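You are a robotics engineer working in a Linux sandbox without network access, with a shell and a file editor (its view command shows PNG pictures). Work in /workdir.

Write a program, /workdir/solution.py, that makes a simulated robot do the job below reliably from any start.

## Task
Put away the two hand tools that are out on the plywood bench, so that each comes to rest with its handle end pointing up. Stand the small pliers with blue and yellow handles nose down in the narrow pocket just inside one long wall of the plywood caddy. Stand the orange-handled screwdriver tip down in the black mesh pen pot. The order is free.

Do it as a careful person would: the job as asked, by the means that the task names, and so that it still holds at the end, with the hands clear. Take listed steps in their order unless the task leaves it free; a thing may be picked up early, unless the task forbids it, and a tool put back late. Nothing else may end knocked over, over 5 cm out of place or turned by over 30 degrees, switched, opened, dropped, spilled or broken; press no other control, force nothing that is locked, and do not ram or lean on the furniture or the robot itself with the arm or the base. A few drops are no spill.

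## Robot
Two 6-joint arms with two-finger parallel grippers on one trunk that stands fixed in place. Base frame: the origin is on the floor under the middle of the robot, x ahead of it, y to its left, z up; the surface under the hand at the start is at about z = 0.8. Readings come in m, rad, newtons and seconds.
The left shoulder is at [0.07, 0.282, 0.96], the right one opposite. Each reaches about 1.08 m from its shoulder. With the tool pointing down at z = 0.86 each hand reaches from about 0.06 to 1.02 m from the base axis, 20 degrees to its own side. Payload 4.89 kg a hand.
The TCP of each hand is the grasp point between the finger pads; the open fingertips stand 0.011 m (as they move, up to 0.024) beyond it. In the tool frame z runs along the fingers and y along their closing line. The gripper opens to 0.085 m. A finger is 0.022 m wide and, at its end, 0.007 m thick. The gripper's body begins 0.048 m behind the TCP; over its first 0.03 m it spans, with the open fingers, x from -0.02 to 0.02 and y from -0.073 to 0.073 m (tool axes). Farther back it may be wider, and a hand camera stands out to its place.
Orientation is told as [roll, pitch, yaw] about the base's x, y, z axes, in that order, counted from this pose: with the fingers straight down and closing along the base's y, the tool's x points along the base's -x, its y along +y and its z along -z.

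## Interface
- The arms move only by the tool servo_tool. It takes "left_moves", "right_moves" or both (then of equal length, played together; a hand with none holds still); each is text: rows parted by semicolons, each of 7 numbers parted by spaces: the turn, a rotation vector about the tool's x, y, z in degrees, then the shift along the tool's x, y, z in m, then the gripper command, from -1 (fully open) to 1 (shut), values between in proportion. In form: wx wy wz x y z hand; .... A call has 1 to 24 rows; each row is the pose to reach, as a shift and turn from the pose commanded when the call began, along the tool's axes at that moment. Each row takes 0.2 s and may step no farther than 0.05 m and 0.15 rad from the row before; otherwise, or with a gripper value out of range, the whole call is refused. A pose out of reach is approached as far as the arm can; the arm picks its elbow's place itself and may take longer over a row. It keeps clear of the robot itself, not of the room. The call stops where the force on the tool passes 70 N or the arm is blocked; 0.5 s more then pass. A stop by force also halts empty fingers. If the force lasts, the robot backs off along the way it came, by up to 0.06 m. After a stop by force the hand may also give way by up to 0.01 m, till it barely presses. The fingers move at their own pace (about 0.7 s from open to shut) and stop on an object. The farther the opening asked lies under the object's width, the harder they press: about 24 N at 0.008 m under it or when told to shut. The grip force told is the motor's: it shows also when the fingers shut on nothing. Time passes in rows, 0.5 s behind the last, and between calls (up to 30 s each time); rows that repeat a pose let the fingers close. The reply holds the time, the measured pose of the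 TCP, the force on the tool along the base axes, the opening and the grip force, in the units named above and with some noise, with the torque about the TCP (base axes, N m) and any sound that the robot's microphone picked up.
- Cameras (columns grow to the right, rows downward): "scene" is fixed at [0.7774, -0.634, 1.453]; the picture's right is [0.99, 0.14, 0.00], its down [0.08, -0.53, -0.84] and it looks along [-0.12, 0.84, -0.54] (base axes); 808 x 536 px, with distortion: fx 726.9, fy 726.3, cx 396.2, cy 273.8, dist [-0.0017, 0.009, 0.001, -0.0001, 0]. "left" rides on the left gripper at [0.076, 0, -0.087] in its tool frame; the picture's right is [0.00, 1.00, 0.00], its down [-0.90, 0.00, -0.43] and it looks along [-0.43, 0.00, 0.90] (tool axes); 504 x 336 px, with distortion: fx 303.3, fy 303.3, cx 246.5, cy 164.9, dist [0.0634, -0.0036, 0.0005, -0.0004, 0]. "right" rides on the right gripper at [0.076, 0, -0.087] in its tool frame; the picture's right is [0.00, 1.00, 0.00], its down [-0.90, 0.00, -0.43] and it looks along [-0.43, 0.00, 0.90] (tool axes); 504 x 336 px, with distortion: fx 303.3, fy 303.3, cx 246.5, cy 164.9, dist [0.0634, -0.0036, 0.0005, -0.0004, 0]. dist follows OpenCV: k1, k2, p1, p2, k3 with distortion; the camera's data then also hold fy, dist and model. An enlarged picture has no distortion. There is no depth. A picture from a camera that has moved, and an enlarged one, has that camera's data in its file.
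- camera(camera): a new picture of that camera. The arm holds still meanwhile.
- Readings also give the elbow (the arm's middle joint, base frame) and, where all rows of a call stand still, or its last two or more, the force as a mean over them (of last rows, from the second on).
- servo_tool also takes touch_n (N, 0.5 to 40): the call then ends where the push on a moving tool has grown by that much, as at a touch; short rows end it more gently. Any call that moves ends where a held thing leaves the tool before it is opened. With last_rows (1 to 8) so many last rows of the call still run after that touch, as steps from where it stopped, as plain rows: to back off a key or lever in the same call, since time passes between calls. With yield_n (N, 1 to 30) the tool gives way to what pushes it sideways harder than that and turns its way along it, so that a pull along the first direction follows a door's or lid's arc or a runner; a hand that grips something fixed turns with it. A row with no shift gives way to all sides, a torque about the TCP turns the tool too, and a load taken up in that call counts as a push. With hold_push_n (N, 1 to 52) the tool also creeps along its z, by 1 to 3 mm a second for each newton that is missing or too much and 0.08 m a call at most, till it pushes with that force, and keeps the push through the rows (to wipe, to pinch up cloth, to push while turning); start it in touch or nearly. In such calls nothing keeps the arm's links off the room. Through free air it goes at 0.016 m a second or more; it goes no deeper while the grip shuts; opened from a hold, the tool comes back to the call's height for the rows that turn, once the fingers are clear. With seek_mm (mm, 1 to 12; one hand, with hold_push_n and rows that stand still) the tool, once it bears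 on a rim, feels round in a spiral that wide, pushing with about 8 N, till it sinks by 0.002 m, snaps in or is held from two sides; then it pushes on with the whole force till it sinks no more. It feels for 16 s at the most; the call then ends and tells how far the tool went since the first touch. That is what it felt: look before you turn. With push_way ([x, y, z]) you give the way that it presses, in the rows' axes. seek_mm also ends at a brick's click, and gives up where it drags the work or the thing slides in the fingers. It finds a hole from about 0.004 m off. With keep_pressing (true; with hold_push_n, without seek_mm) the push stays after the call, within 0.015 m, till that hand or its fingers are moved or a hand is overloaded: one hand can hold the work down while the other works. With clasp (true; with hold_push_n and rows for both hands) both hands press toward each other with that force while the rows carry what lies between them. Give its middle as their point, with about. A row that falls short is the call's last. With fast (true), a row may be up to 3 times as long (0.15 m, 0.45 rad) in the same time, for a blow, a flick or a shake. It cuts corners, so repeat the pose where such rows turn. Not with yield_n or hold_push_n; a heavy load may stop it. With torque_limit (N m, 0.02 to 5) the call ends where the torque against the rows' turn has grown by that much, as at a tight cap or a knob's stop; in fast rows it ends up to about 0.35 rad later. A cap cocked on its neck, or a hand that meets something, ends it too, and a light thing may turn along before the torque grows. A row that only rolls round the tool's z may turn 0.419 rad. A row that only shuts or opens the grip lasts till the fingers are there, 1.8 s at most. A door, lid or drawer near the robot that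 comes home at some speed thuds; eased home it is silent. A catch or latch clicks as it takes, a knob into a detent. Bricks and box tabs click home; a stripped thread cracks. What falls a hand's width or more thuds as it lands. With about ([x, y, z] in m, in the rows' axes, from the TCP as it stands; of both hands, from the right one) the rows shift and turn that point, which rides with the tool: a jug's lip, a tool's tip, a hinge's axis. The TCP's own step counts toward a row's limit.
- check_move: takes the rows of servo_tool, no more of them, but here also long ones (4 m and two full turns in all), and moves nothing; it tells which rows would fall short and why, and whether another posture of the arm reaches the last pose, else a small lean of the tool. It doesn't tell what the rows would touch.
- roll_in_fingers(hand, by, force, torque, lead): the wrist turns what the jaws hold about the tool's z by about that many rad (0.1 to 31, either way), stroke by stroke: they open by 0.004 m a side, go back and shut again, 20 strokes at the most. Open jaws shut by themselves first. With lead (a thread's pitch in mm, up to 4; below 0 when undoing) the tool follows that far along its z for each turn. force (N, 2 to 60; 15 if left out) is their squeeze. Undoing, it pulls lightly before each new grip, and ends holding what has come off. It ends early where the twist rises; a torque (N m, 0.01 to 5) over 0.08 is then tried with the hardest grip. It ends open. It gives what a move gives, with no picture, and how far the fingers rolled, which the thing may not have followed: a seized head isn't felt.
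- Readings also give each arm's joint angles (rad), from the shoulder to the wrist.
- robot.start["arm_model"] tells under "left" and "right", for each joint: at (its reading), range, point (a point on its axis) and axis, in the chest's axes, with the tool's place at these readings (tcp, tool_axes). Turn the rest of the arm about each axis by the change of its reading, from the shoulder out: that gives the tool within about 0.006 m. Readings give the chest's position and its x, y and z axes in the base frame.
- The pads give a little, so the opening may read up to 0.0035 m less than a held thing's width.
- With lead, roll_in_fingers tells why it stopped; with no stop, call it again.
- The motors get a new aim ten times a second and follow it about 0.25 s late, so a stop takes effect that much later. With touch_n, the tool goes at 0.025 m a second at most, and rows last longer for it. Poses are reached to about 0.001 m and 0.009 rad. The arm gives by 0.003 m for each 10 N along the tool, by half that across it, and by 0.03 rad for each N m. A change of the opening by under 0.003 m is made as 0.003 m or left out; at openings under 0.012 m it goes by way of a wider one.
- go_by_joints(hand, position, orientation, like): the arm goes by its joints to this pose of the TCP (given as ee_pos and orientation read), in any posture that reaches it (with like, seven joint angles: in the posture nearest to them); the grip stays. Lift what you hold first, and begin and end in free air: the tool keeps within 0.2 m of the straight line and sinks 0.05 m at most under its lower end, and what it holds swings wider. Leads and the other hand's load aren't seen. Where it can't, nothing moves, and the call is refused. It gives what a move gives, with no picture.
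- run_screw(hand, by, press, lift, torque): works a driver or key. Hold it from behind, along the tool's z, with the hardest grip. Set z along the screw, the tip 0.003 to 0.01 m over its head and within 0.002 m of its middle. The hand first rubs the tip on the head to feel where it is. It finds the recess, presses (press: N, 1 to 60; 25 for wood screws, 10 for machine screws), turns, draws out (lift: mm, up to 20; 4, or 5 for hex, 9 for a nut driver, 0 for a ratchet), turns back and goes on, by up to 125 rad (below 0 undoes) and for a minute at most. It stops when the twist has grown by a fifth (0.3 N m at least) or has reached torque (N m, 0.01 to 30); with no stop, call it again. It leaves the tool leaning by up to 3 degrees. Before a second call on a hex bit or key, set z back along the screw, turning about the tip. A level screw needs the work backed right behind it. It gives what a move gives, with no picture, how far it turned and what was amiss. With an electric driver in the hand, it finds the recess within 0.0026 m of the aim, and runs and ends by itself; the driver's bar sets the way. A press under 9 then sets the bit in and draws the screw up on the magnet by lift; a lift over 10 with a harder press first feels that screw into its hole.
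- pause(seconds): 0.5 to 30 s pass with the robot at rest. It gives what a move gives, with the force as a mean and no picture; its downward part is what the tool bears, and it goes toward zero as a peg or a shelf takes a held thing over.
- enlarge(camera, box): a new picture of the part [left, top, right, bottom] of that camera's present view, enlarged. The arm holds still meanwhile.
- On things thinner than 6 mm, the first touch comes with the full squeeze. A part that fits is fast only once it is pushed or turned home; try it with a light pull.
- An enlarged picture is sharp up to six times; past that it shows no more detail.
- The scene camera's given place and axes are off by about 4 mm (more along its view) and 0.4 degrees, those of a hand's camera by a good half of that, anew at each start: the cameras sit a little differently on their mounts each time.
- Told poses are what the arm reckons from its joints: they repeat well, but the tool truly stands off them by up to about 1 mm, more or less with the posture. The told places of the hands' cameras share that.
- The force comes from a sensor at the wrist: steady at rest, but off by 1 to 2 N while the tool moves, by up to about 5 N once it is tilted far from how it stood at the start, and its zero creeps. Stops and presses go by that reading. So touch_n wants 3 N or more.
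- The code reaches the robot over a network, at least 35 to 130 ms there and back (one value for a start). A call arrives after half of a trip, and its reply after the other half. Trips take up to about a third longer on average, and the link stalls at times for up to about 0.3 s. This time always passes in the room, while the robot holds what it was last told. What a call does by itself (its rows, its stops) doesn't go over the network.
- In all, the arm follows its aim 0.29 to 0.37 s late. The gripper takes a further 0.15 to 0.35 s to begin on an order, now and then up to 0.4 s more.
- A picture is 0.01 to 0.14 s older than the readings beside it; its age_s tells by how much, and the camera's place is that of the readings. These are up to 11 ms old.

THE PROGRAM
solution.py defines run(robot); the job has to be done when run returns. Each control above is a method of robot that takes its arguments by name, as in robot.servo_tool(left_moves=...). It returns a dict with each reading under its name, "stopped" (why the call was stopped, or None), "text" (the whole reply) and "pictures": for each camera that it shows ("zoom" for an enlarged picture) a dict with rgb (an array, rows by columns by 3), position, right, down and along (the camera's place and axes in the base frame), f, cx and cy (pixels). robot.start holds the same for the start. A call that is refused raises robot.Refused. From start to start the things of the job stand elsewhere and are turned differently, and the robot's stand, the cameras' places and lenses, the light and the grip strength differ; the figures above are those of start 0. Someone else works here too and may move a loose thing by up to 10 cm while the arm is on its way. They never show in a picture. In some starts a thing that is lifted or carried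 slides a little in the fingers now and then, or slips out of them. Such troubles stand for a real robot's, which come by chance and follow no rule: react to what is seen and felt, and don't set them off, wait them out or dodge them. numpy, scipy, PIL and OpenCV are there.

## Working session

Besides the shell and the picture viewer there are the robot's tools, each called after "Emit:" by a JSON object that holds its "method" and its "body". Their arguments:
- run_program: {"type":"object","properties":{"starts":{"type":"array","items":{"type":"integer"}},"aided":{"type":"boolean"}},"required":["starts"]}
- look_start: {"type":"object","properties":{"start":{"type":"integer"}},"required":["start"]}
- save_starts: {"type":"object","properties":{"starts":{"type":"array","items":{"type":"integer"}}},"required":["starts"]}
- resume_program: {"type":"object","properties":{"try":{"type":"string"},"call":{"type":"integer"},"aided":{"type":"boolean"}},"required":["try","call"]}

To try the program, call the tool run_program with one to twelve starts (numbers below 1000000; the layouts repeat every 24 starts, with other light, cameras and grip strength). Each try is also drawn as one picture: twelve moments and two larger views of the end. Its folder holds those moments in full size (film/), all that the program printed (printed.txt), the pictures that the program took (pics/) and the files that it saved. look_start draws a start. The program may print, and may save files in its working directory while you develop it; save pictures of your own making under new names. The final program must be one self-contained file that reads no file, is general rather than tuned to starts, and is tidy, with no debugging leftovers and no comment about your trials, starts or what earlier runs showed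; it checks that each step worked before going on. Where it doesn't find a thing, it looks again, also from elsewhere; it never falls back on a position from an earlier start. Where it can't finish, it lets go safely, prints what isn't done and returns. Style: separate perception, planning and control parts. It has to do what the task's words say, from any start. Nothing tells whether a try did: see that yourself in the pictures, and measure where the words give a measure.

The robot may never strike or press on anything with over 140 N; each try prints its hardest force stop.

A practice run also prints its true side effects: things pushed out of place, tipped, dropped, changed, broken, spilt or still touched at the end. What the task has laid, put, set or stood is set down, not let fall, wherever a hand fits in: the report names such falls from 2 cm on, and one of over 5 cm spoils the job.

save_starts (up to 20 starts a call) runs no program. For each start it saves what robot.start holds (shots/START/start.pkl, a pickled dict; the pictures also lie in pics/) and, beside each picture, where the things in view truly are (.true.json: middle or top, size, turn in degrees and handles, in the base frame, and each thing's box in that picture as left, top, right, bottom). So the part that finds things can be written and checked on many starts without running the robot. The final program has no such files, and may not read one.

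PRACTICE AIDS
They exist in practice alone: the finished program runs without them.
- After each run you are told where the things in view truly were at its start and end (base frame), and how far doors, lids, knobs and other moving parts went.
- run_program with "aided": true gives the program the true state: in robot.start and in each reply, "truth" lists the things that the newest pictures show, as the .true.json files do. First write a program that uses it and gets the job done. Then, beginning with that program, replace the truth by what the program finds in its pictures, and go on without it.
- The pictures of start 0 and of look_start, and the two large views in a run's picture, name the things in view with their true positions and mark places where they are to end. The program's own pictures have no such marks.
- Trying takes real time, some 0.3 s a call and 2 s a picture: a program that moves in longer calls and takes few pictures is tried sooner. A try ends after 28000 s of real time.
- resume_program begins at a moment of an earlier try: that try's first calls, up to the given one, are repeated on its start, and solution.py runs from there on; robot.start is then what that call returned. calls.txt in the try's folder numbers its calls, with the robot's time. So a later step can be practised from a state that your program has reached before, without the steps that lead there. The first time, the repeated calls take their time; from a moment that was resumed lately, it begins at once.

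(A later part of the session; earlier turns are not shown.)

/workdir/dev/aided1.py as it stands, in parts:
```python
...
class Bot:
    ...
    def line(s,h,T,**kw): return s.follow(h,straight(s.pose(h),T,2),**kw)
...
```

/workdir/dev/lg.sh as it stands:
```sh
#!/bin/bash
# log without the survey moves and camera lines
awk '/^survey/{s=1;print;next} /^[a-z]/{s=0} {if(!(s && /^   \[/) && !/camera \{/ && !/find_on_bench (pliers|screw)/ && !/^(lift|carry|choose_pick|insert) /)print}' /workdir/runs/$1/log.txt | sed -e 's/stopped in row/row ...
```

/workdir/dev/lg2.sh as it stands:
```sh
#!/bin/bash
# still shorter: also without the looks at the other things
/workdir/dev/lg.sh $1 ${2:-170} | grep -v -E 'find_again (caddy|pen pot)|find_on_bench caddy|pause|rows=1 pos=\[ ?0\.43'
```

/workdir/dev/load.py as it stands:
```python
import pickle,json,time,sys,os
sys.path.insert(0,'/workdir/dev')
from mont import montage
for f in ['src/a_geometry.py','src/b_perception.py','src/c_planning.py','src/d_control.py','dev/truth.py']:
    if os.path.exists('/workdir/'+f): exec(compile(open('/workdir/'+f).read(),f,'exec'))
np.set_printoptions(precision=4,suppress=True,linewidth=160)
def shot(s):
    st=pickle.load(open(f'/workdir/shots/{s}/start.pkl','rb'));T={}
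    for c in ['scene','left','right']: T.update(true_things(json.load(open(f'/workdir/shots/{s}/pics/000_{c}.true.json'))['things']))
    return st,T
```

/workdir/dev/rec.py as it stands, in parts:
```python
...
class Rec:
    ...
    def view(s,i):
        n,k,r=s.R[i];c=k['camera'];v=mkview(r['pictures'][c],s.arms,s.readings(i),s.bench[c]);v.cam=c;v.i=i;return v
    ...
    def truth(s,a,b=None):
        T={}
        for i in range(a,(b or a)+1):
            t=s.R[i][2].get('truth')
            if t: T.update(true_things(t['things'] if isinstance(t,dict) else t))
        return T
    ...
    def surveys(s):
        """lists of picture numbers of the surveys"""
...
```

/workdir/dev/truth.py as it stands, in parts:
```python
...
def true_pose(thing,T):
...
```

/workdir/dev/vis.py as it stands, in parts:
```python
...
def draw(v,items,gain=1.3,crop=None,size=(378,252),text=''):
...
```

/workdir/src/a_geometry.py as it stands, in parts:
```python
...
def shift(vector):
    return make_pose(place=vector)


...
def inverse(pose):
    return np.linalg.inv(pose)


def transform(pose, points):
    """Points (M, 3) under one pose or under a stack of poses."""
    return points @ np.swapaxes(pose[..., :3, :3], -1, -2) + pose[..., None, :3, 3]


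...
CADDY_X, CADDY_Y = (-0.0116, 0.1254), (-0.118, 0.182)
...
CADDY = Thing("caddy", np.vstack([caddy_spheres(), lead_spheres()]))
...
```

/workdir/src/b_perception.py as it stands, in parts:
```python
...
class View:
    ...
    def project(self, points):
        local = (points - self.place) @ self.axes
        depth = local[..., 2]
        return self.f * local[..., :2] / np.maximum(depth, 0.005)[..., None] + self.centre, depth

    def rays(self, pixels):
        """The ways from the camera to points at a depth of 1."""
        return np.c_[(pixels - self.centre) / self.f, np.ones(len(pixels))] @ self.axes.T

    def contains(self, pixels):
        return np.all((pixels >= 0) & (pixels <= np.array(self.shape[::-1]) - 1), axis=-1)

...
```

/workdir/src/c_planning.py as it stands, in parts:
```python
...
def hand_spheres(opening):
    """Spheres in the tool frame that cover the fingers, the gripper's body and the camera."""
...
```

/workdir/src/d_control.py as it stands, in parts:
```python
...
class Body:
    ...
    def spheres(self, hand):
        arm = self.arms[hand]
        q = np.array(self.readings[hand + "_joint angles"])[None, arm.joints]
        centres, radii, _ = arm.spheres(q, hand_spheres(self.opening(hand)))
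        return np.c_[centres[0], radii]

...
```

View /workdir/dev/m1.png

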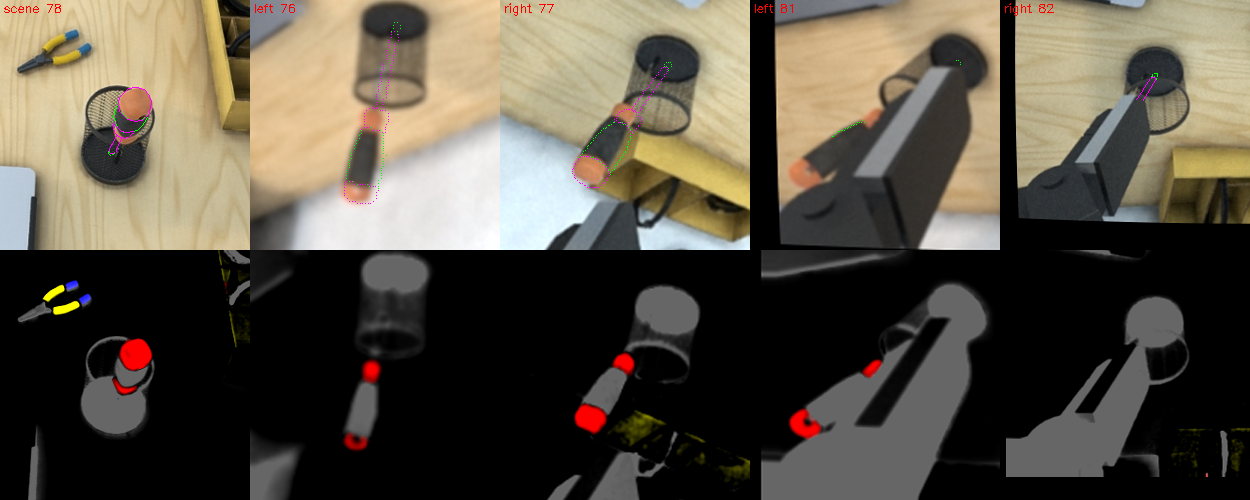

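```bash
cd /workdir && cat > /tmp/a.py <<'E'
exec(open('/workdir/dev/rec.py').read())
R=Rec('015_start51')
arm=R.arms['left'];T=R.truth(1,157);cad=true_pose(CADDY,T);wall=cad@shift(CADDY_X[1]*X);print(wall[:3,3])
for i in (154,155,156,157,158,159,160):
    r=R.R[i][2];q=np.array(r['left_joint angles'])[None,arm.joints]
    c,rad,j=arm.spheres(q,hand_spheres(r['left_opening']));c=c[0]
    inner=j<=2;outer=j==5
    d=np.linalg.norm(c[outer][:,None]-c[inner][None],axis=-1)-rad[outer][:,None]-rad[inner][None]
    a,b=np.unravel_index(d.argmin(),d.shape)
    w=transform(inverse(wall),c);sh=np.maximum.reduce([-w[:,0]-0.25,0.2-w[:,1],1.22-c[:,2]])-rad
    print(i,q[0],'self',d.min().round(3),c[outer][a],rad[outer][a],c[inner][b],'shelf',sh.min().round(3),c[sh.argmin()],j[sh.argmin()],[l for l in r['text'].split('\n') if 'leant' in l or 'hardest' in l])
q=np.array(R.R[158][2]['left_joint angles'])[None,arm.joints];c,rad,j=arm.spheres(q,hand_spheres(0.05));print(np.c_[c[0],rad,j][(j>=2)&(j<5)][-12:])
ims=[draw(R.view(i),[],size=(756,504),text=f'{i}') for i in (151,152)]
cv2.imwrite('dev/m1.png',np.hstack(ims))
E
python /tmp/a.py
```

```text
[1.0424 0.068  0.8   ]
154 [0.237 0.737 1.066 1.054 1.007 0.586] self 0.126 [0.6852 0.0808 1.0592] 0.041 [0.7066 0.2564 1.1844] shelf 0.036 [0.7066 0.2564 1.1844] 2 []
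155 [0.237 0.737 1.068 1.054 1.007 0.585] self 0.126 [0.6848 0.0809 1.0584] 0.041 [0.7064 0.2565 1.1836] shelf 0.036 [0.7064 0.2565 1.1836] 2 []
156 [0.237 0.742 1.059 1.042 1.007 0.586] self 0.126 [0.6857 0.0806 1.0583] 0.041 [0.7083 0.256  1.1837] shelf 0.034 [0.7083 0.256  1.1837] 2 []
157 [0.206 0.801 0.88  0.901 1.03  0.557] self 0.125 [0.7183 0.0973 1.086 ] 0.041 [0.7384 0.2709 1.2125] shelf 0.004 [0.7384 0.2709 1.2125] 2 ['the left forearm leant on something, up to 64 N', 'hardest press of base, trunk or arm so far: 64 N']
158 [0.206 0.792 0.881 0.904 1.033 0.546] self 0.125 [0.7173 0.0978 1.0919] 0.041 [0.7361 0.2714 1.2184] shelf 0.006 [0.7361 0.2714 1.2184] 2 ['the left forearm leant on something, up to 68 N', 'hardest press of base, trunk or arm so far: 64 N']
159 [0.206 0.794 0.883 0.904 1.033 0.546] self 0.125 [0.7173 0.0978 1.0897] 0.041 [0.7366 0.2713 1.2162] shelf 0.006 [0.7366 0.2713 1.2162] 2 ['the left forearm leant on something, up to 7 N', 'hardest press of base, trunk or arm so far: 64 N']
160 [-0.499 -0.546  1.899  1.492  1.073 -1.285] self 0.123 [0.3842 0.3938 1.342 ] 0.041 [0.2055 0.4913 1.4078] shelf 0.317 [0.4616 0.3738 1.2373] 5 ['the left forearm leant on something, up to 5 N', 'hardest press of base, trunk or arm so far: 64 N']
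[[0.7319 0.2513 1.2184 0.046  3.    ]
 [0.7247 0.2165 1.2184 0.046  3.    ]
 [0.7174 0.1818 1.2184 0.046  3.    ]
 [0.7101 0.147  1.2184 0.046  3.    ]
 [0.6996 0.1492 1.2288 0.046  4.    ]
 [0.7265 0.1436 1.2022 0.046  4.    ]
 [0.7535 0.138  1.1755 0.046  4.    ]
 [0.7804 0.1323 1.1489 0.046  4.    ]
 [0.7908 0.138  1.1581 0.044  4.    ]
 [0.7644 0.1235 1.1345 0.044  4.    ]
 [0.7379 0.109  1.1108 0.044  4.    ]
 [0.7115 0.0945 1.0872 0.044  4.    ]]
```

View /workdir/dev/m1.png

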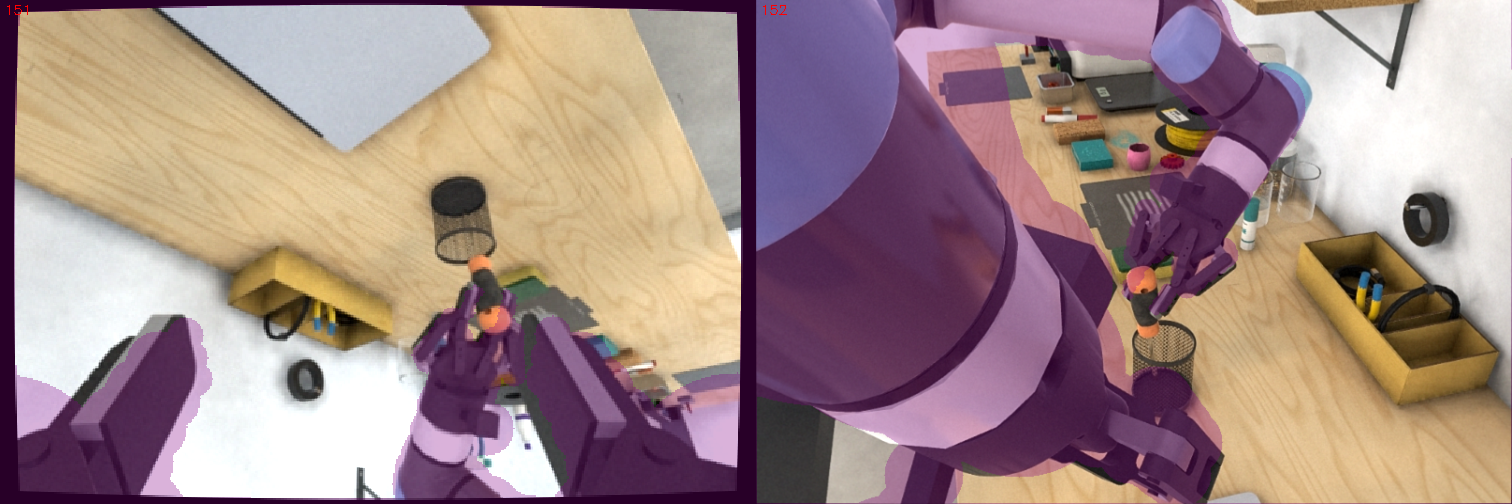

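```bash
cd /workdir && cat > /tmp/a.py <<'E'
exec(open('/workdir/dev/rec.py').read())
ims=[]
for name in ['015_start32','015_start51','015_start54','015_start56','015_start48','015_start49','015_start52','015_start57','015_start50','015_start53']:
    R=Rec(name);T=R.truth(1,60);cad=true_pose(CADDY,T);wall=cad@shift(CADDY_X[1]*X)
    for i in R.surveys()[0][:3]:
        v=R.view(i);corner=transform(wall,np.array([[-0.25,0.2,0.42]]))
        p,d=v.project(corner)
        if not (v.contains(p+[0,-12])[0] and v.contains(p)[0] and v.blocked[int(p[0,1]),int(p[0,0])]>9): continue
        half=0.16;size=330;k=v.f*half/d[0];s=size/(2*k);M=np.array([[s,0,size/2-s*p[0,0]],[0,s,size/2-s*p[0,1]]])
        im=cv2.warpAffine(np.uint8(np.clip(v.rgb[...,::-1]*1.2,0,255)),M,(size,size),flags=cv2.INTER_CUBIC)
        for b in ([0,0.2,0.42],[-0.25,0.6,0.42],[-0.25,0.2,0.5]):
            q=v.project(transform(wall,np.array([[-0.25,0.2,0.42],b])))[0]*s+M[:,2];cv2.line(im,tuple(np.int32(q[0])),tuple(np.int32(q[1])),(0,0,255),1)
        cv2.putText(im,name[4:]+v.cam,(3,12),0,0.4,(0,0,255),1);ims.append(im)
print(len(ims));ims=ims[:4]
cv2.imwrite('dev/m1.png',np.hstack(ims))
E
python /tmp/a.py
```

```text
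10
```

View /workdir/dev/m1.png

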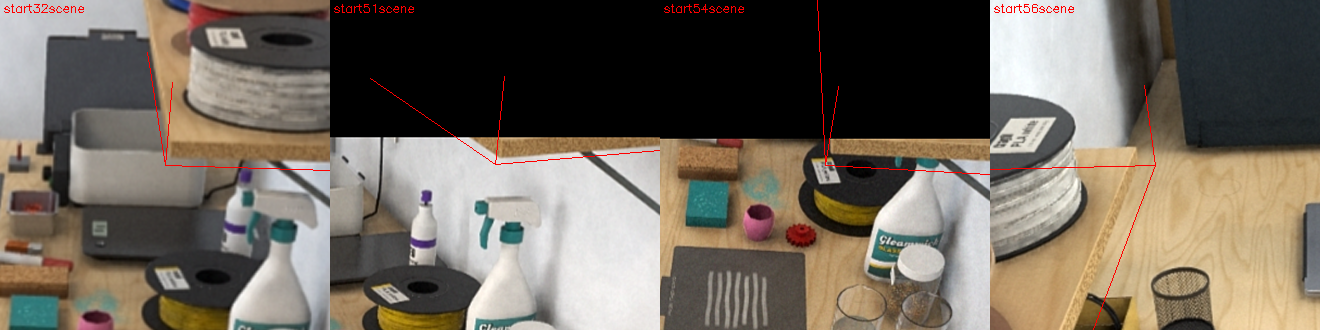

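```bash
cd /workdir && cat > /tmp/a.py <<'E'
exec(open('/workdir/dev/rec.py').read())
ims=[]
for name in ['015_start56','015_start32']:
    R=Rec(name);v=R.view(R.surveys()[0][0]);print(v.place,v.axes[:,2]);ims.append(draw(v,[],size=(756,504)))
cv2.imwrite('dev/m1.png',np.hstack(ims))
E
python /tmp/a.py
```

```text
[0.6267 1.0604 1.5805] [-0.0536 -0.8688 -0.4923]
[ 0.6936 -0.9743  1.6445] [-0.0669  0.8367 -0.5435]
```

View /workdir/dev/m1.png

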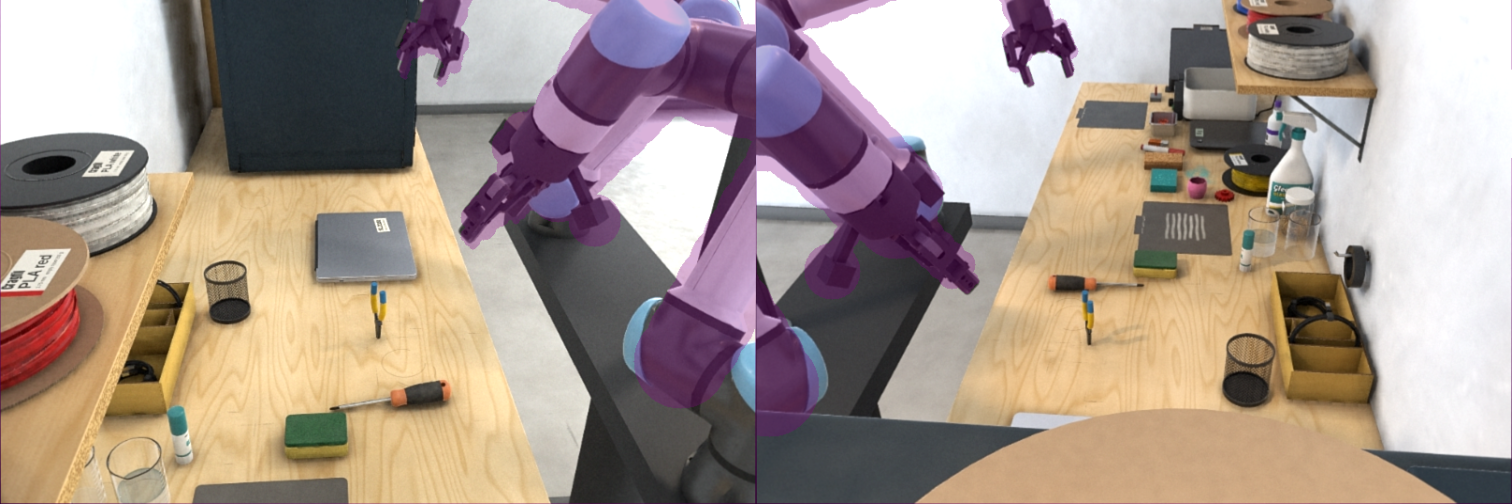

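```bash
cd /workdir && cat > /tmp/a.py <<'E'
exec(open('/workdir/dev/rec.py').read())
R=Rec('015_start56');v=R.view(R.surveys()[0][0]);k=v.shape[1]/756
cad=true_pose(CADDY,R.truth(1,60));wall=cad@shift(CADDY_X[1]*X)
for px in ([228,171],[413,169],[418,132],[210,112]):
    r=v.rays(np.array([px])*k)[0];p=v.place+r*(0.8-v.place[2])/r[2];print(p,transform(inverse(wall),p[None]))
import glob
for name in sorted(os.listdir('runs')):
    if not name.startswith(('014','015')): continue
    R=Rec(name);cad=true_pose(CADDY,R.truth(1,60));wall=cad@shift(CADDY_X[1]*X);arm=R.arms['right'];worst=9;leant=[]
    for n,kk,r in R.R[1:]:
        if n=='servo_tool':
            c,rad,j=arm.spheres(np.array(r['right_joint angles'])[None,arm.joints],hand_spheres(0.05));w=transform(inverse(wall),c[0])
            m=w[:,0]+rad>-0.68
            if m.any(): worst=min(worst,(w[:,1]-rad)[m].min())
            leant+=[l for l in r['text'].split('\n') if 'leant' in l]
    print(name[4:],round(worst,2),leant[:1],end='; ')
E
python /tmp/a.py
```

```text
[ 0.9363 -0.8604  0.8   ] [[-0.1061 -0.8784  0.    ]]
[ 0.3816 -0.8419  0.8   ] [[-0.6608 -0.8599  0.    ]]
[ 0.3258 -1.1736  0.8   ] [[-0.7166 -1.1916  0.    ]]
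[ 1.0725 -1.4438  0.8   ] [[ 0.0301 -1.4618  0.    ]]
start26 -0.5 []; start30 -0.51 []; start32 -0.5 []; start34 -0.58 []; start36 -0.45 []; start37 -0.55 []; start38 -0.47 []; start40 -0.58 []; start41 -0.5 []; start42 -0.53 []; start44 -0.52 []; start47 -0.5 []; start32 -0.58 []; start48 -0.56 []; start49 -0.52 []; start50 -0.5 []; start51 -0.58 ['the left forearm leant on something, up to 64 N']; start52 -0.57 []; start53 -0.53 []; start54 -0.56 []; start55 -0.48 ['the right forearm leant on something, up to 82 N']; start56 -0.52 []; start57 -0.51 []; start58 -0.51 []; 
```

```bash
cd /workdir && for s in 52 57; do echo == $s; dev/lg2.sh 015_start$s | sed -n '/take \[.screw/,$p' | grep -v -E 'find_(tool|again) pliers' | cut -c1-150 | head -24; done; cat dev/t5.py dev/t6.py dev/t7.py
```

```text
== 52
take ['screwdriver']
 [48] t=99.7 right rows=24 pos=[ 0.8094 -0.0359 0.904 ] open=0.0585 F=[-1.2, -1.2, -0.7] 
 [49] t=101.0 right rows=3 pos=[ 0.8108 -0.0178 0.882 ] open=0.0585 F=[-0.3, -0.4, -0.1] 
 find_again screwdriver: sup=0.87 ext=0.51 [0.8401 0.1368 0.8155] z[-0.166 -0.986 0. ] y[ 0.986 -0.166 0. ]
 [53] t=103.0 right rows=3 pos=[ 0.814 -0.0198 0.8817] open=0.0585 F=[-0.4, -0.4, 0.3] 
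 [54] t=106.9 right rows=16 pos=[ 0.8141 -0.0171 0.8275] open=0.0585 F=[-0.8, -0.5, -0.4] 
 find_again screwdriver: sup=0.83 ext=0.41 [0.8393 0.1367 0.8155] z[-0.163 -0.987 -0. ] y[ 0.987 -0.163 0. ]
 [58] t=109.5 right rows=1 pos=[ 0.8142 -0.0172 0.8277] open=0.0333 F=[-1.2, -0.9, -0.1] 
 [59] t=111.4 right rows=6 pos=[ 0.8138 -0.0171 0.8573] open=0.0333 F=[-1.4, -1.0, -1.3] 
 find_in_hand screwdriver: sup=0.88 ext=0.39 [0.8407 0.1374 0.8359] z[-0.174 -0.984 0.037] y[ 0.985 -0.174 0.011]
 route clear=True gap=0.025 q0=[ 0.31 0.98 0.86 1.88 1.5 -1.09] q1=[ 0.47 0.63 1.59 3.29 2.4 -2.77]
 [61] t=114.2 right rows=19 pos=[ 0.8489 -0.0465 0.977 ] open=0.0 F=[-0.2, -1.4, 0.6] stop=row 10: the held thing left the tool
 SETBACK in carry: the right hand's move ended early: row 10: the held thing left the tool
 SETBACK in insert: the right hand's move ended early: row 10: the held thing left the tool
recover []
survey []
 find_tool screwdriver: sup=0.80 ext=2.37 [0.8306 0.1212 0.8155] z[ 0.284 -0.959 0. ] y[ 0.959 0.284 -0. ] (1.2s)
 find_on_bench pen pot: sup=0.69 ext=2.74 [ 0.726 -0.1085 0.8 ] z[-0. -0. 1.] y[-0.073 0.997 0. ] (1.0s)
 no pick
 no pick
survey []
 find_tool screwdriver: sup=0.79 ext=2.36 [0.83 0.1211 0.8155] z[ 0.288 -0.958 0. ] y[0.958 0.288 0. ] (1.1s)
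 find_on_bench pen pot: sup=0.69 ext=2.73 [ 0.7259 -0.1083 0.8 ] z[-0. -0. 1.] y[-0.028 1. 0. ] (1.0s)
 find_tool screwdriver: sup=0.79 ext=2.36 [0.8302 0.1213 0.8155] z[ 0.286 -0.958 0. ] y[ 0.958 0.286 -0. ] (1.5s)
== 57
take ['screwdriver']
 [49] t=98.3 left rows=20 pos=[0.7594 0.1529 0.883 ] open=0.0585 F=[0.7, 1.0, 0.0] 
 find_again screwdriver: sup=0.83 ext=0.49 [ 0.8029 -0.008 0.8155] z[-0.207 0.978 0. ] y[-0.978 -0.207 -0. ]
 [53] t=100.4 left rows=4 pos=[0.7671 0.1617 0.8827] open=0.0585 F=[0.4, 0.7, 0.0] 
 [54] t=104.2 left rows=16 pos=[0.7699 0.1497 0.8289] open=0.0585 F=[0.5, 0.9, 0.4] 
 find_again screwdriver: sup=0.67 ext=0.42 [ 0.8071 -0.007 0.8155] z[-0.227 0.974 -0. ] y[-0.974 -0.227 -0. ]
 [58] t=106.3 left rows=1 pos=[0.7702 0.1501 0.8281] open=0.0338 F=[0.3, -0.2, 0.8] 
 [59] t=108.1 left rows=6 pos=[0.7697 0.15 0.8584] open=0.0338 F=[-0.3, 0.7, -1.4] 
 find_in_hand screwdriver: sup=0.84 ext=0.40 [ 0.7993 -0.0109 0.8362] z[-0.171 0.984 0.039] y[-0.985 -0.172 0.031]
 route clear=True gap=0.026 q0=[ 0.05 0.7 1.47 2.28 1.15 -1.29] q1=[ 0.73 0.31 1.8 2.94 1.93 -2.78]
 [61] t=111.2 left rows=22 pos=[ 0.6917 -0.0033 0.9919] open=0.0 F=[0.5, 0.1, -0.9] stop=row 12: the held thing left the tool
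 SETBACK in carry: the left hand's move ended early: row 12: the held thing left the tool
 SETBACK in insert: the left hand's move ended early: row 12: the held thing left the tool
recover []
survey []
 find_tool screwdriver: sup=0.76 ext=2.33 [ 0.8184 -0.1158 0.8155] z[0.333 0.943 0. ] y[-0.943 0.333 -0. ] (1.2s)
 find_on_bench pen pot: sup=0.65 ext=2.51 [ 0.5244 -0.0733 0.8 ] z[ 0. -0. 1.] y[0.036 0.999 0. ] (1.0s)
 no pick
 no pick
survey []
 find_tool screwdriver: sup=0.76 ext=2.24 [ 0.8183 -0.1156 0.8155] z[0.331 0.944 0. ] y[-0.944 0.331 -0. ] (1.0s)
 find_on_bench pen pot: sup=0.65 ext=2.52 [ 0.5243 -0.0732 0.8 ] z[ 0. -0. 1.] y[0.035 0.999 0. ] (1.1s)
 find_tool screwdriver: sup=0.78 ext=2.31 [ 0.8188 -0.116 0.8155] z[0.324 0.946 0. ] y[-0.946 0.324 -0. ] (1.4s)
 find_on_bench pen pot: sup=0.67 ext=3.47 [ 0.5243 -0.073 0.8 ] z[ 0. -0. 1.] y[0.02 1. 0. ] (1.4s)
exec(open('/workdir/dev/rec.py').read())
ims=[]
for d in sys.argv[1:]:
    name,k=d.split(':');r=Rec(name);S=r.surveys();L=S[int(k)][:5];V=[r.view(i) for i in L]
    j=r.job(L[-1]);j.poses=find_all(V);t=time.time();b=BenchMap([v for v in V if v.cam!='scene'],j.poses);j.bench=b;print(time.time()-t)
    pickle.dump(({t.name:p for t,p in j.poses.items()},b.__dict__,L[-1]),open(f'/workdir/dev/states/{name}_{k}.pkl','wb'))
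    im=topview(j,name=None,size=450)
    k_=450/1.1;yy,xx=np.mgrid[:450,:450];P=np.dstack([1.25-yy/k_,0.55-xx/k_]);room=b.room(P)
    im=np.where((im==255).all(-1,keepdims=True),np.uint8(np.where(room<0,150,200+np.clip(room/0.12,0,1)*55))[...,None],im).copy()
    cv2.putText(im,d,(4,14),0,0.45,(0,0,255),1);ims.append(im)
cv2.imwrite('/workdir/dev/m1.png',montage(ims,3))
exec(open('/workdir/dev/rec.py').read())
TH={t.name:t for t in APPEARANCES}
def getjob(key):
    name=key.rsplit('_',1)[0];r=Rec(name);P,b,i=pickle.load(open(f'/workdir/dev/states/{key}.pkl','rb'))
    j=r.job(r.surveys()[0][0]);j.poses={TH[n]:p for n,p in P.items()};j.bench=BenchMap.__new__(BenchMap);j.bench.__dict__=b
    j.wall=j.poses[CADDY]@shift(CADDY_X[1]*X);return j
def describe(j,tool,ims=None):
    t=time.time();tg=seats(tool,j.poses[tool.home]);kind='direct';p=j.choose_pick(tool,tg)
    if p is None: tg=spare_places(tool,j.bench);kind='spare ';p=j.choose_pick(tool,tg)
    if p is None: print('  ',tool.name,'NONE');return None
    t1=time.time()-t;G=p.grip.in_tool;held=inverse(G);sp=j.space(p.hand,tool);lifted=pick_poses(p.pose,p.grip)[-1]
    t=time.time();n,path=plan_carry(sp,lifted,tool,held,tg);t2=time.time()-t
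    o=f"   {tool.name[:6]} {kind} {p.hand:5s} slant {np.arccos(-G[2,2])/DEG:3.0f} top {int(G[2,0]>0)} z {G[2,3]:.3f} op {p.grip.opening:.3f} cost {p.cost:.1f} free {pick_clearance(sp,tool,p.pose,p.grip)*1000:.0f} ({t1:.1f}s)"
    if path is None: print(o,'NO CARRY');return False
    q=sp.arm.postures(path);m=transform(path,middle_of(tool,held)[None])[:,0]
    t=time.time();on=tg.poses[n]@G;back,ok=plan_route(sp.beside(moved_spheres(tg.poses[n],tool.spheres)),drawn_back(tool,on),viewing_pose(sp.arm,VIEWPOINTS[0]),hand_spheres(tool.width+tool.release))
    print(o,f"carry n={n} gap {sp.gaps(q,loaded_hand(tool,held)).min()*1000:.0f} q6 {q[0,5]:.2f}->{q[-1,5]:.2f} q3 {q[-1,2]:.2f} zmax {m[:,2].max():.2f} len {np.linalg.norm(np.diff(m,axis=0),axis=1).sum():.2f}/{np.linalg.norm(m[0]-m[-1]):.2f} ({t2:.1f}s) back {ok} ({time.time()-t:.1f}s)",flush=True)
    if ims is not None: ims.append(topview(j,[with_radius(m[::3],0.002)]+[moved_spheres(P@held,tool.spheres[::3]) for P in path[::28]],None,400))
    return True
if __name__=='__main__':
    ims=[]
    for key in sys.argv[1:]:
        j=getjob(key);print(key)
        for tool in TOOLS: describe(j,tool,ims)
    cv2.imwrite('/workdir/dev/m1.png',montage(ims,4))
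src=open('/workdir/dev/t6.py').read();exec(src[:src.index("if __name__")])
rng=np.random.default_rng(int(sys.argv[1]));keys=sorted(k[:-4] for k in os.listdir('/workdir/dev/states'))
for n in range(int(sys.argv[2])):
    key=keys[rng.integers(len(keys))];j=getjob(key);tool=TOOLS[rng.integers(2)]
    if tool is SCREWDRIVER: j.poses[PLIERS]=seats(PLIERS,j.poses[CADDY]).poses[0]
    up=tool is PLIERS and rng.random()<0.3
    while True:
        P=shift([rng.uniform(0.35,1.0),rng.uniform(-0.3,0.35),0.8])@turn(Z,rng.uniform(0,7))@(np.eye(4) if up else tool.lying)
        S=moved_spheres(P,tool.spheres)
        if j.bench.room(S[:,:3]).min()>0.0 and j.space('left',tool).distance(S[None,:,:3],S[:,3]).min()>0.003: break
    j.poses[tool]=P;print(key[4:],'up' if up else 'ly',P[:2,3].round(2),round(np.degrees(np.arctan2(P[1,2],P[0,2]))),end='');describe(j,tool)
```

```bash
cd /workdir && for s in 32 56; do echo == $s; dev/lg2.sh 015_start$s | grep -E 'pick |find_in_hand|left the tool$|stop=row.*left the|SETBACK in (take)|rows=1 .*open=0.0[0-4]|rows=6|find_again screw' | grep -v 'SETBACK in [ci]' | sed -e 's/F=\[[^]]*\]//; s/ y\[.*//; s/cost=.* open/open/; s/ext=[0-9.]*//' | cut -c1-125 | tail -n +8 | head -62; done
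```

```text
== 32
 pick right open=0.073 grip=[-0.0193 0. 0.0888] z[ 0.927 0. -0.375]
 find_again screwdriver: sup=0.79  [0.6356 0.2136 0.8155] z[-0.994 -0.105 0. ]
 find_again screwdriver: sup=0.77  [0.6355 0.215 0.8155] z[-0.994 -0.108 0. ]
 [46] t=85.0 right rows=1 pos=[ 0.461 -0.0496 0.8254] open=0.048  
 [47] t=86.9 right rows=6 pos=[ 0.4611 -0.0496 0.8556] open=0.048  
 find_in_hand pliers: sup=0.86  [ 0.5435 -0.0074 0.8318] z[-0.877 -0.48 0.008]
 [49] t=88.9 right rows=24 pos=[ 0.5827 -0.0171 0.8909] open=0.0099  stop=row 6: the held thing left the tool
 pick right open=0.073 grip=[-0.0193 0. 0.0888] z[ 0.927 0. -0.375]
 find_again screwdriver: sup=0.77  [0.6358 0.213 0.8155] z[-0.994 -0.11 0. ]
 find_again screwdriver: sup=0.88  [0.6362 0.2146 0.8155] z[-0.994 -0.11 0. ]
 [73] t=132.9 right rows=1 pos=[ 0.5566 -0.073 0.8251] open=0.048  
 [74] t=134.8 right rows=6 pos=[ 0.5573 -0.0728 0.855 ] open=0.048  
 find_in_hand pliers: sup=0.86  [0.6063 0.0076 0.8312] z[-0.497 -0.868 0.008]
 [76] t=136.7 right rows=24 pos=[ 0.6473 -0.0564 0.8837] open=0.0  stop=row 5: the held thing left the tool
 pick right open=0.073 grip=[-0.0193 0. 0.0888] z[ 0.927 0. -0.375]
 find_again screwdriver: sup=0.77  [0.6368 0.2161 0.8155] z[-0.993 -0.115 0. ]
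 find_again screwdriver: sup=0.89  [0.6354 0.2203 0.8155] z[-0.992 -0.124 0. ]
 [100] t=181.1 right rows=1 pos=[ 0.6441 -0.0789 0.8262] open=0.048  
 [101] t=182.9 right rows=6 pos=[ 0.6435 -0.0787 0.8558] open=0.048  
 find_in_hand pliers: sup=0.84  [0.6523 0.0149 0.8306] z[-0.062 -0.998 0.01 ]
 find_in_hand pliers: sup=0.90  [0.9117 0.0159 0.8784] z[0.032 0.105 0.994]
 find_in_hand pliers: sup=0.84  [0.921 0.0163 0.8792] z[-0.003 0.084 0.996]
 find_in_hand pliers: sup=0.84  [0.9218 0.0162 0.8201] z[-0.009 0.085 0.996]
 pick right open=0.058 grip=[-0.0131 0. 0.1611] z[ 0.906 0. -0.423]
 find_again screwdriver: sup=0.83  [0.6386 0.2101 0.8155] z[-0.994 -0.113 0. ]
 find_again screwdriver: sup=0.64  [0.6385 0.2124 0.8155] z[-0.992 -0.125 0. ]
 [136] t=249.9 right rows=1 pos=[0.4779 0.1919 0.8297] open=0.0332  
 [137] t=251.8 right rows=6 pos=[0.4778 0.192 0.8591] open=0.0332  
 find_in_hand screwdriver: sup=0.79  [0.6409 0.2117 0.8367] z[-0.991 -0.133 0.033]
 [139] t=253.9 right rows=24 pos=[0.5991 0.1617 0.9255] open=0.0  stop=row 7: the held thing left the tool
 pick left open=0.046 grip=[-0.0128 0. 0.1788] z[ 0.819 0. -0.574]
 find_again screwdriver: sup=0.73  [0.72 0.1624 0.8155] z[-0.693 0.721 0. ]
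 find_again screwdriver: sup=0.49  [0.7264 0.1681 0.8155] z[-0.723 0.691 0. ]
 [176] t=329.1 left rows=1 pos=[0.5961 0.2916 0.8287] open=0.0304  
 [177] t=331.0 left rows=6 pos=[0.5956 0.2914 0.858 ] open=0.026  
 find_in_hand screwdriver: None
 SETBACK in take: the screwdriver is no longer held as it was gripped
 [180] t=334.8 left rows=6 pos=[0.5956 0.2913 0.8879] open=0.026  
 [184] t=342.4 left rows=1 pos=[0.5733 0.1781 0.8529] open=0.0493  
 pick right open=0.058 grip=[-0.0131 0. 0.1611] z[ 0.906 0. -0.423]
 find_again screwdriver: sup=0.72  [0.7171 0.0744 0.8155] z[-0.821 0.572 0. ]
 find_again screwdriver: sup=0.69  [0.7145 0.0716 0.8155] z[-0.808 0.589 0. ]
 [213] t=399.2 right rows=1 pos=[0.5856 0.1668 0.829 ] open=0.0301  
 [214] t=401.1 right rows=6 pos=[0.5854 0.1664 0.859 ] open=0.026  
 find_in_hand screwdriver: None
 SETBACK in take: the screwdriver is no longer held as it was gripped
 [217] t=404.9 right rows=6 pos=[0.5856 0.1665 0.8889] open=0.026  
 [221] t=411.7 right rows=1 pos=[0.5901 0.1701 0.8499] open=0.0493  
 pick left open=0.058 grip=[-0.0131 0. 0.1611] z[ 0.906 0. -0.423]
 find_again screwdriver: sup=0.78  [0.7301 0.0919 0.8155] z[-0.865 0.502 0. ]
 find_again screwdriver: None
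 SETBACK in take: the screwdriver is not where it was seen before
 pick right open=0.058 grip=[-0.0131 0. 0.1461] z[ 0.906 0. -0.423]
 find_again screwdriver: sup=0.80  [0.728 0.088 0.8155] z[-0.867 0.497 0. ]
 find_again screwdriver: sup=0.74  [0.7296 0.0916 0.8155] z[-0.877 0.481 0. ]
 [278] t=526.4 right rows=1 pos=[0.6013 0.1615 0.8285] open=0.0291  
 [279] t=528.3 right rows=6 pos=[0.6012 0.1611 0.8583] open=0.0291  
 find_in_hand screwdriver: sup=0.74  [0.7311 0.0919 0.8409] z[-0.886 0.464 0.017]
 find_in_hand screwdriver: sup=0.52  [ 0.842 -0.0697 0.9182] z[0.134 0.127 0.983]
 find_in_hand screwdriver: sup=0.60  [ 0.844 -0.077 0.8466] z[0.128 0.169 0.977]
 [292] t=553.6 right rows=1 pos=[ 0.8542 -0.0636 0.9505] open=0.0487  
 pick left open=0.058 grip=[-0.0101 0. 0.1597] z[ 0.906 0. -0.423]
== 56
 pick left open=0.073 grip=[-0.0193 0. 0.0888] z[ 0.927 0. -0.375]
 find_again screwdriver: sup=0.92  [0.6416 0.2117 0.8155] z[-0.986 -0.165 0. ]
 find_again screwdriver: sup=0.91  [0.6418 0.2122 0.8155] z[-0.986 -0.17 0. ]
 [48] t=87.5 left rows=1 pos=[ 0.5308 -0.0497 0.8256] open=0.0481  
 [49] t=89.0 left rows=6 pos=[ 0.5303 -0.0495 0.8551] open=0.0356  stop=row 6: the held thing left the tool
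 SETBACK in lift: the left hand's move ended early: row 6: the held thing left the tool
 SETBACK in take: the left hand's move ended early: row 6: the held thing left the tool
 pick right open=0.073 grip=[-0.0193 0. 0.0888] z[ 0.927 0. -0.375]
 find_again screwdriver: sup=0.88  [0.6396 0.215 0.8155] z[-0.99 -0.138 0. ]
 find_again screwdriver: sup=0.87  [0.6395 0.2155 0.8155] z[-0.99 -0.144 0. ]
 [73] t=132.8 right rows=1 pos=[ 0.5346 -0.0549 0.8264] open=0.0481  
 [74] t=134.4 right rows=6 pos=[ 0.534 -0.0553 0.8554] open=0.0256  stop=row 6: the held thing left the tool
 SETBACK in lift: the right hand's move ended early: row 6: the held thing left the tool
 SETBACK in take: the right hand's move ended early: row 6: the held thing left the tool
 pick left open=0.073 grip=[-0.0193 0. 0.0904] z[ 0.848 0. -0.53 ]
 find_again screwdriver: sup=0.91  [0.6407 0.2087 0.8155] z[-0.985 -0.171 0. ]
 find_again screwdriver: sup=0.86  [0.6399 0.2047 0.8155] z[-0.985 -0.172 0. ]
 [98] t=179.0 left rows=1 pos=[ 0.5329 -0.0613 0.8258] open=0.0481  
 [99] t=180.9 left rows=6 pos=[ 0.5328 -0.0612 0.8556] open=0.0481  
 find_in_hand pliers: sup=0.82  [ 0.6233 -0.0444 0.8347] z[-0.98 -0.199 -0.002]
 [101] t=183.2 left rows=24 pos=[ 0.6306 -0.0755 0.9047] open=0.0176  stop=row 7: the held thing left the tool
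 pick left open=0.073 grip=[-0.0193 0. 0.0888] z[ 0.927 0. -0.375]
 find_again screwdriver: sup=0.81  [0.6415 0.211 0.8155] z[-0.986 -0.168 0. ]
 find_again screwdriver: sup=0.82  [0.6415 0.2092 0.8155] z[-0.986 -0.168 0. ]
 [125] t=229.0 left rows=1 pos=[0.6088 0.003 0.8254] open=0.0481  
 [126] t=230.9 left rows=6 pos=[0.6087 0.0033 0.8554] open=0.0481  
 find_in_hand pliers: sup=0.85  [ 0.6929 -0.0279 0.835 ] z[-0.943 0.333 -0.002]
 find_in_hand pliers: sup=0.82  [0.9297 0.0054 0.8814] z[-0.106 0.11 0.988]
 find_in_hand pliers: sup=0.85  [0.9175 0.0171 0.8818] z[-0.011 0.085 0.996]
 find_in_hand pliers: sup=0.84  [0.9189 0.0179 0.8237] z[-0.008 0.082 0.997]
 pick right open=0.058 grip=[-0.0131 0. 0.1611] z[ 0.906 0. -0.423]
 find_again screwdriver: sup=0.85  [0.6417 0.2126 0.8155] z[-0.993 -0.117 0. ]
 find_again screwdriver: sup=0.77  [0.641 0.2136 0.8155] z[-0.992 -0.123 0. ]
 [162] t=298.8 right rows=1 pos=[0.4808 0.194 0.829 ] open=0.0331  
 [163] t=300.6 right rows=6 pos=[0.4808 0.1938 0.859 ] open=0.0331  
 find_in_hand screwdriver: sup=0.84  [0.6425 0.2124 0.8388] z[-0.992 -0.12 0.03 ]
 find_in_hand screwdriver: sup=0.57  [ 0.8525 -0.0826 0.9207] z[0.115 0.136 0.984]
 find_in_hand screwdriver: sup=0.67  [ 0.8487 -0.085 0.8467] z[0.144 0.15 0.978]
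 [176] t=324.3 right rows=1 pos=[ 0.8593 -0.0702 0.9658] open=0.0491  
 pick left open=0.058 grip=[-0.0101 0. 0.1597] z[ 0.906 0. -0.423]
 find_again screwdriver: sup=0.79  [ 0.808 -0.1078 0.8316] z[0.535 0.46 0.709]
 find_again screwdriver: sup=0.82  [ 0.8085 -0.1049 0.8298] z[0.531 0.448 0.719]
 [200] t=377.6 left rows=1 pos=[ 0.8855 -0.0338 0.9516] open=0.034  
 [201] t=379.5 left rows=6 pos=[ 0.894 -0.0266 0.9782] open=0.034  
 find_in_hand screwdriver: sup=0.79  [ 0.817 -0.1 0.8564] z[0.52 0.471 0.712]
 find_in_hand screwdriver: sup=0.53  [ 0.8566 -0.0891 0.9188] z[0.185 0.006 0.983]
 find_in_hand screwdriver: sup=0.49  [ 0.8507 -0.0811 0.8453] z[ 0.209 -0.026 0.978]
 find_in_hand screwdriver: sup=0.49  [ 0.8504 -0.0844 0.8463] z[ 0.211 -0.003 0.978]
 find_in_hand screwdriver: sup=0.48  [ 0.8527 -0.084 0.9208] z[0.153 0.139 0.978]
 find_in_hand screwdriver: sup=0.60  [ 0.8482 -0.0815 0.8457] z[0.171 0.132 0.977]
 [227] t=416.1 left rows=1 pos=[ 0.8667 -0.0584 0.9668] open=0.0491  
```

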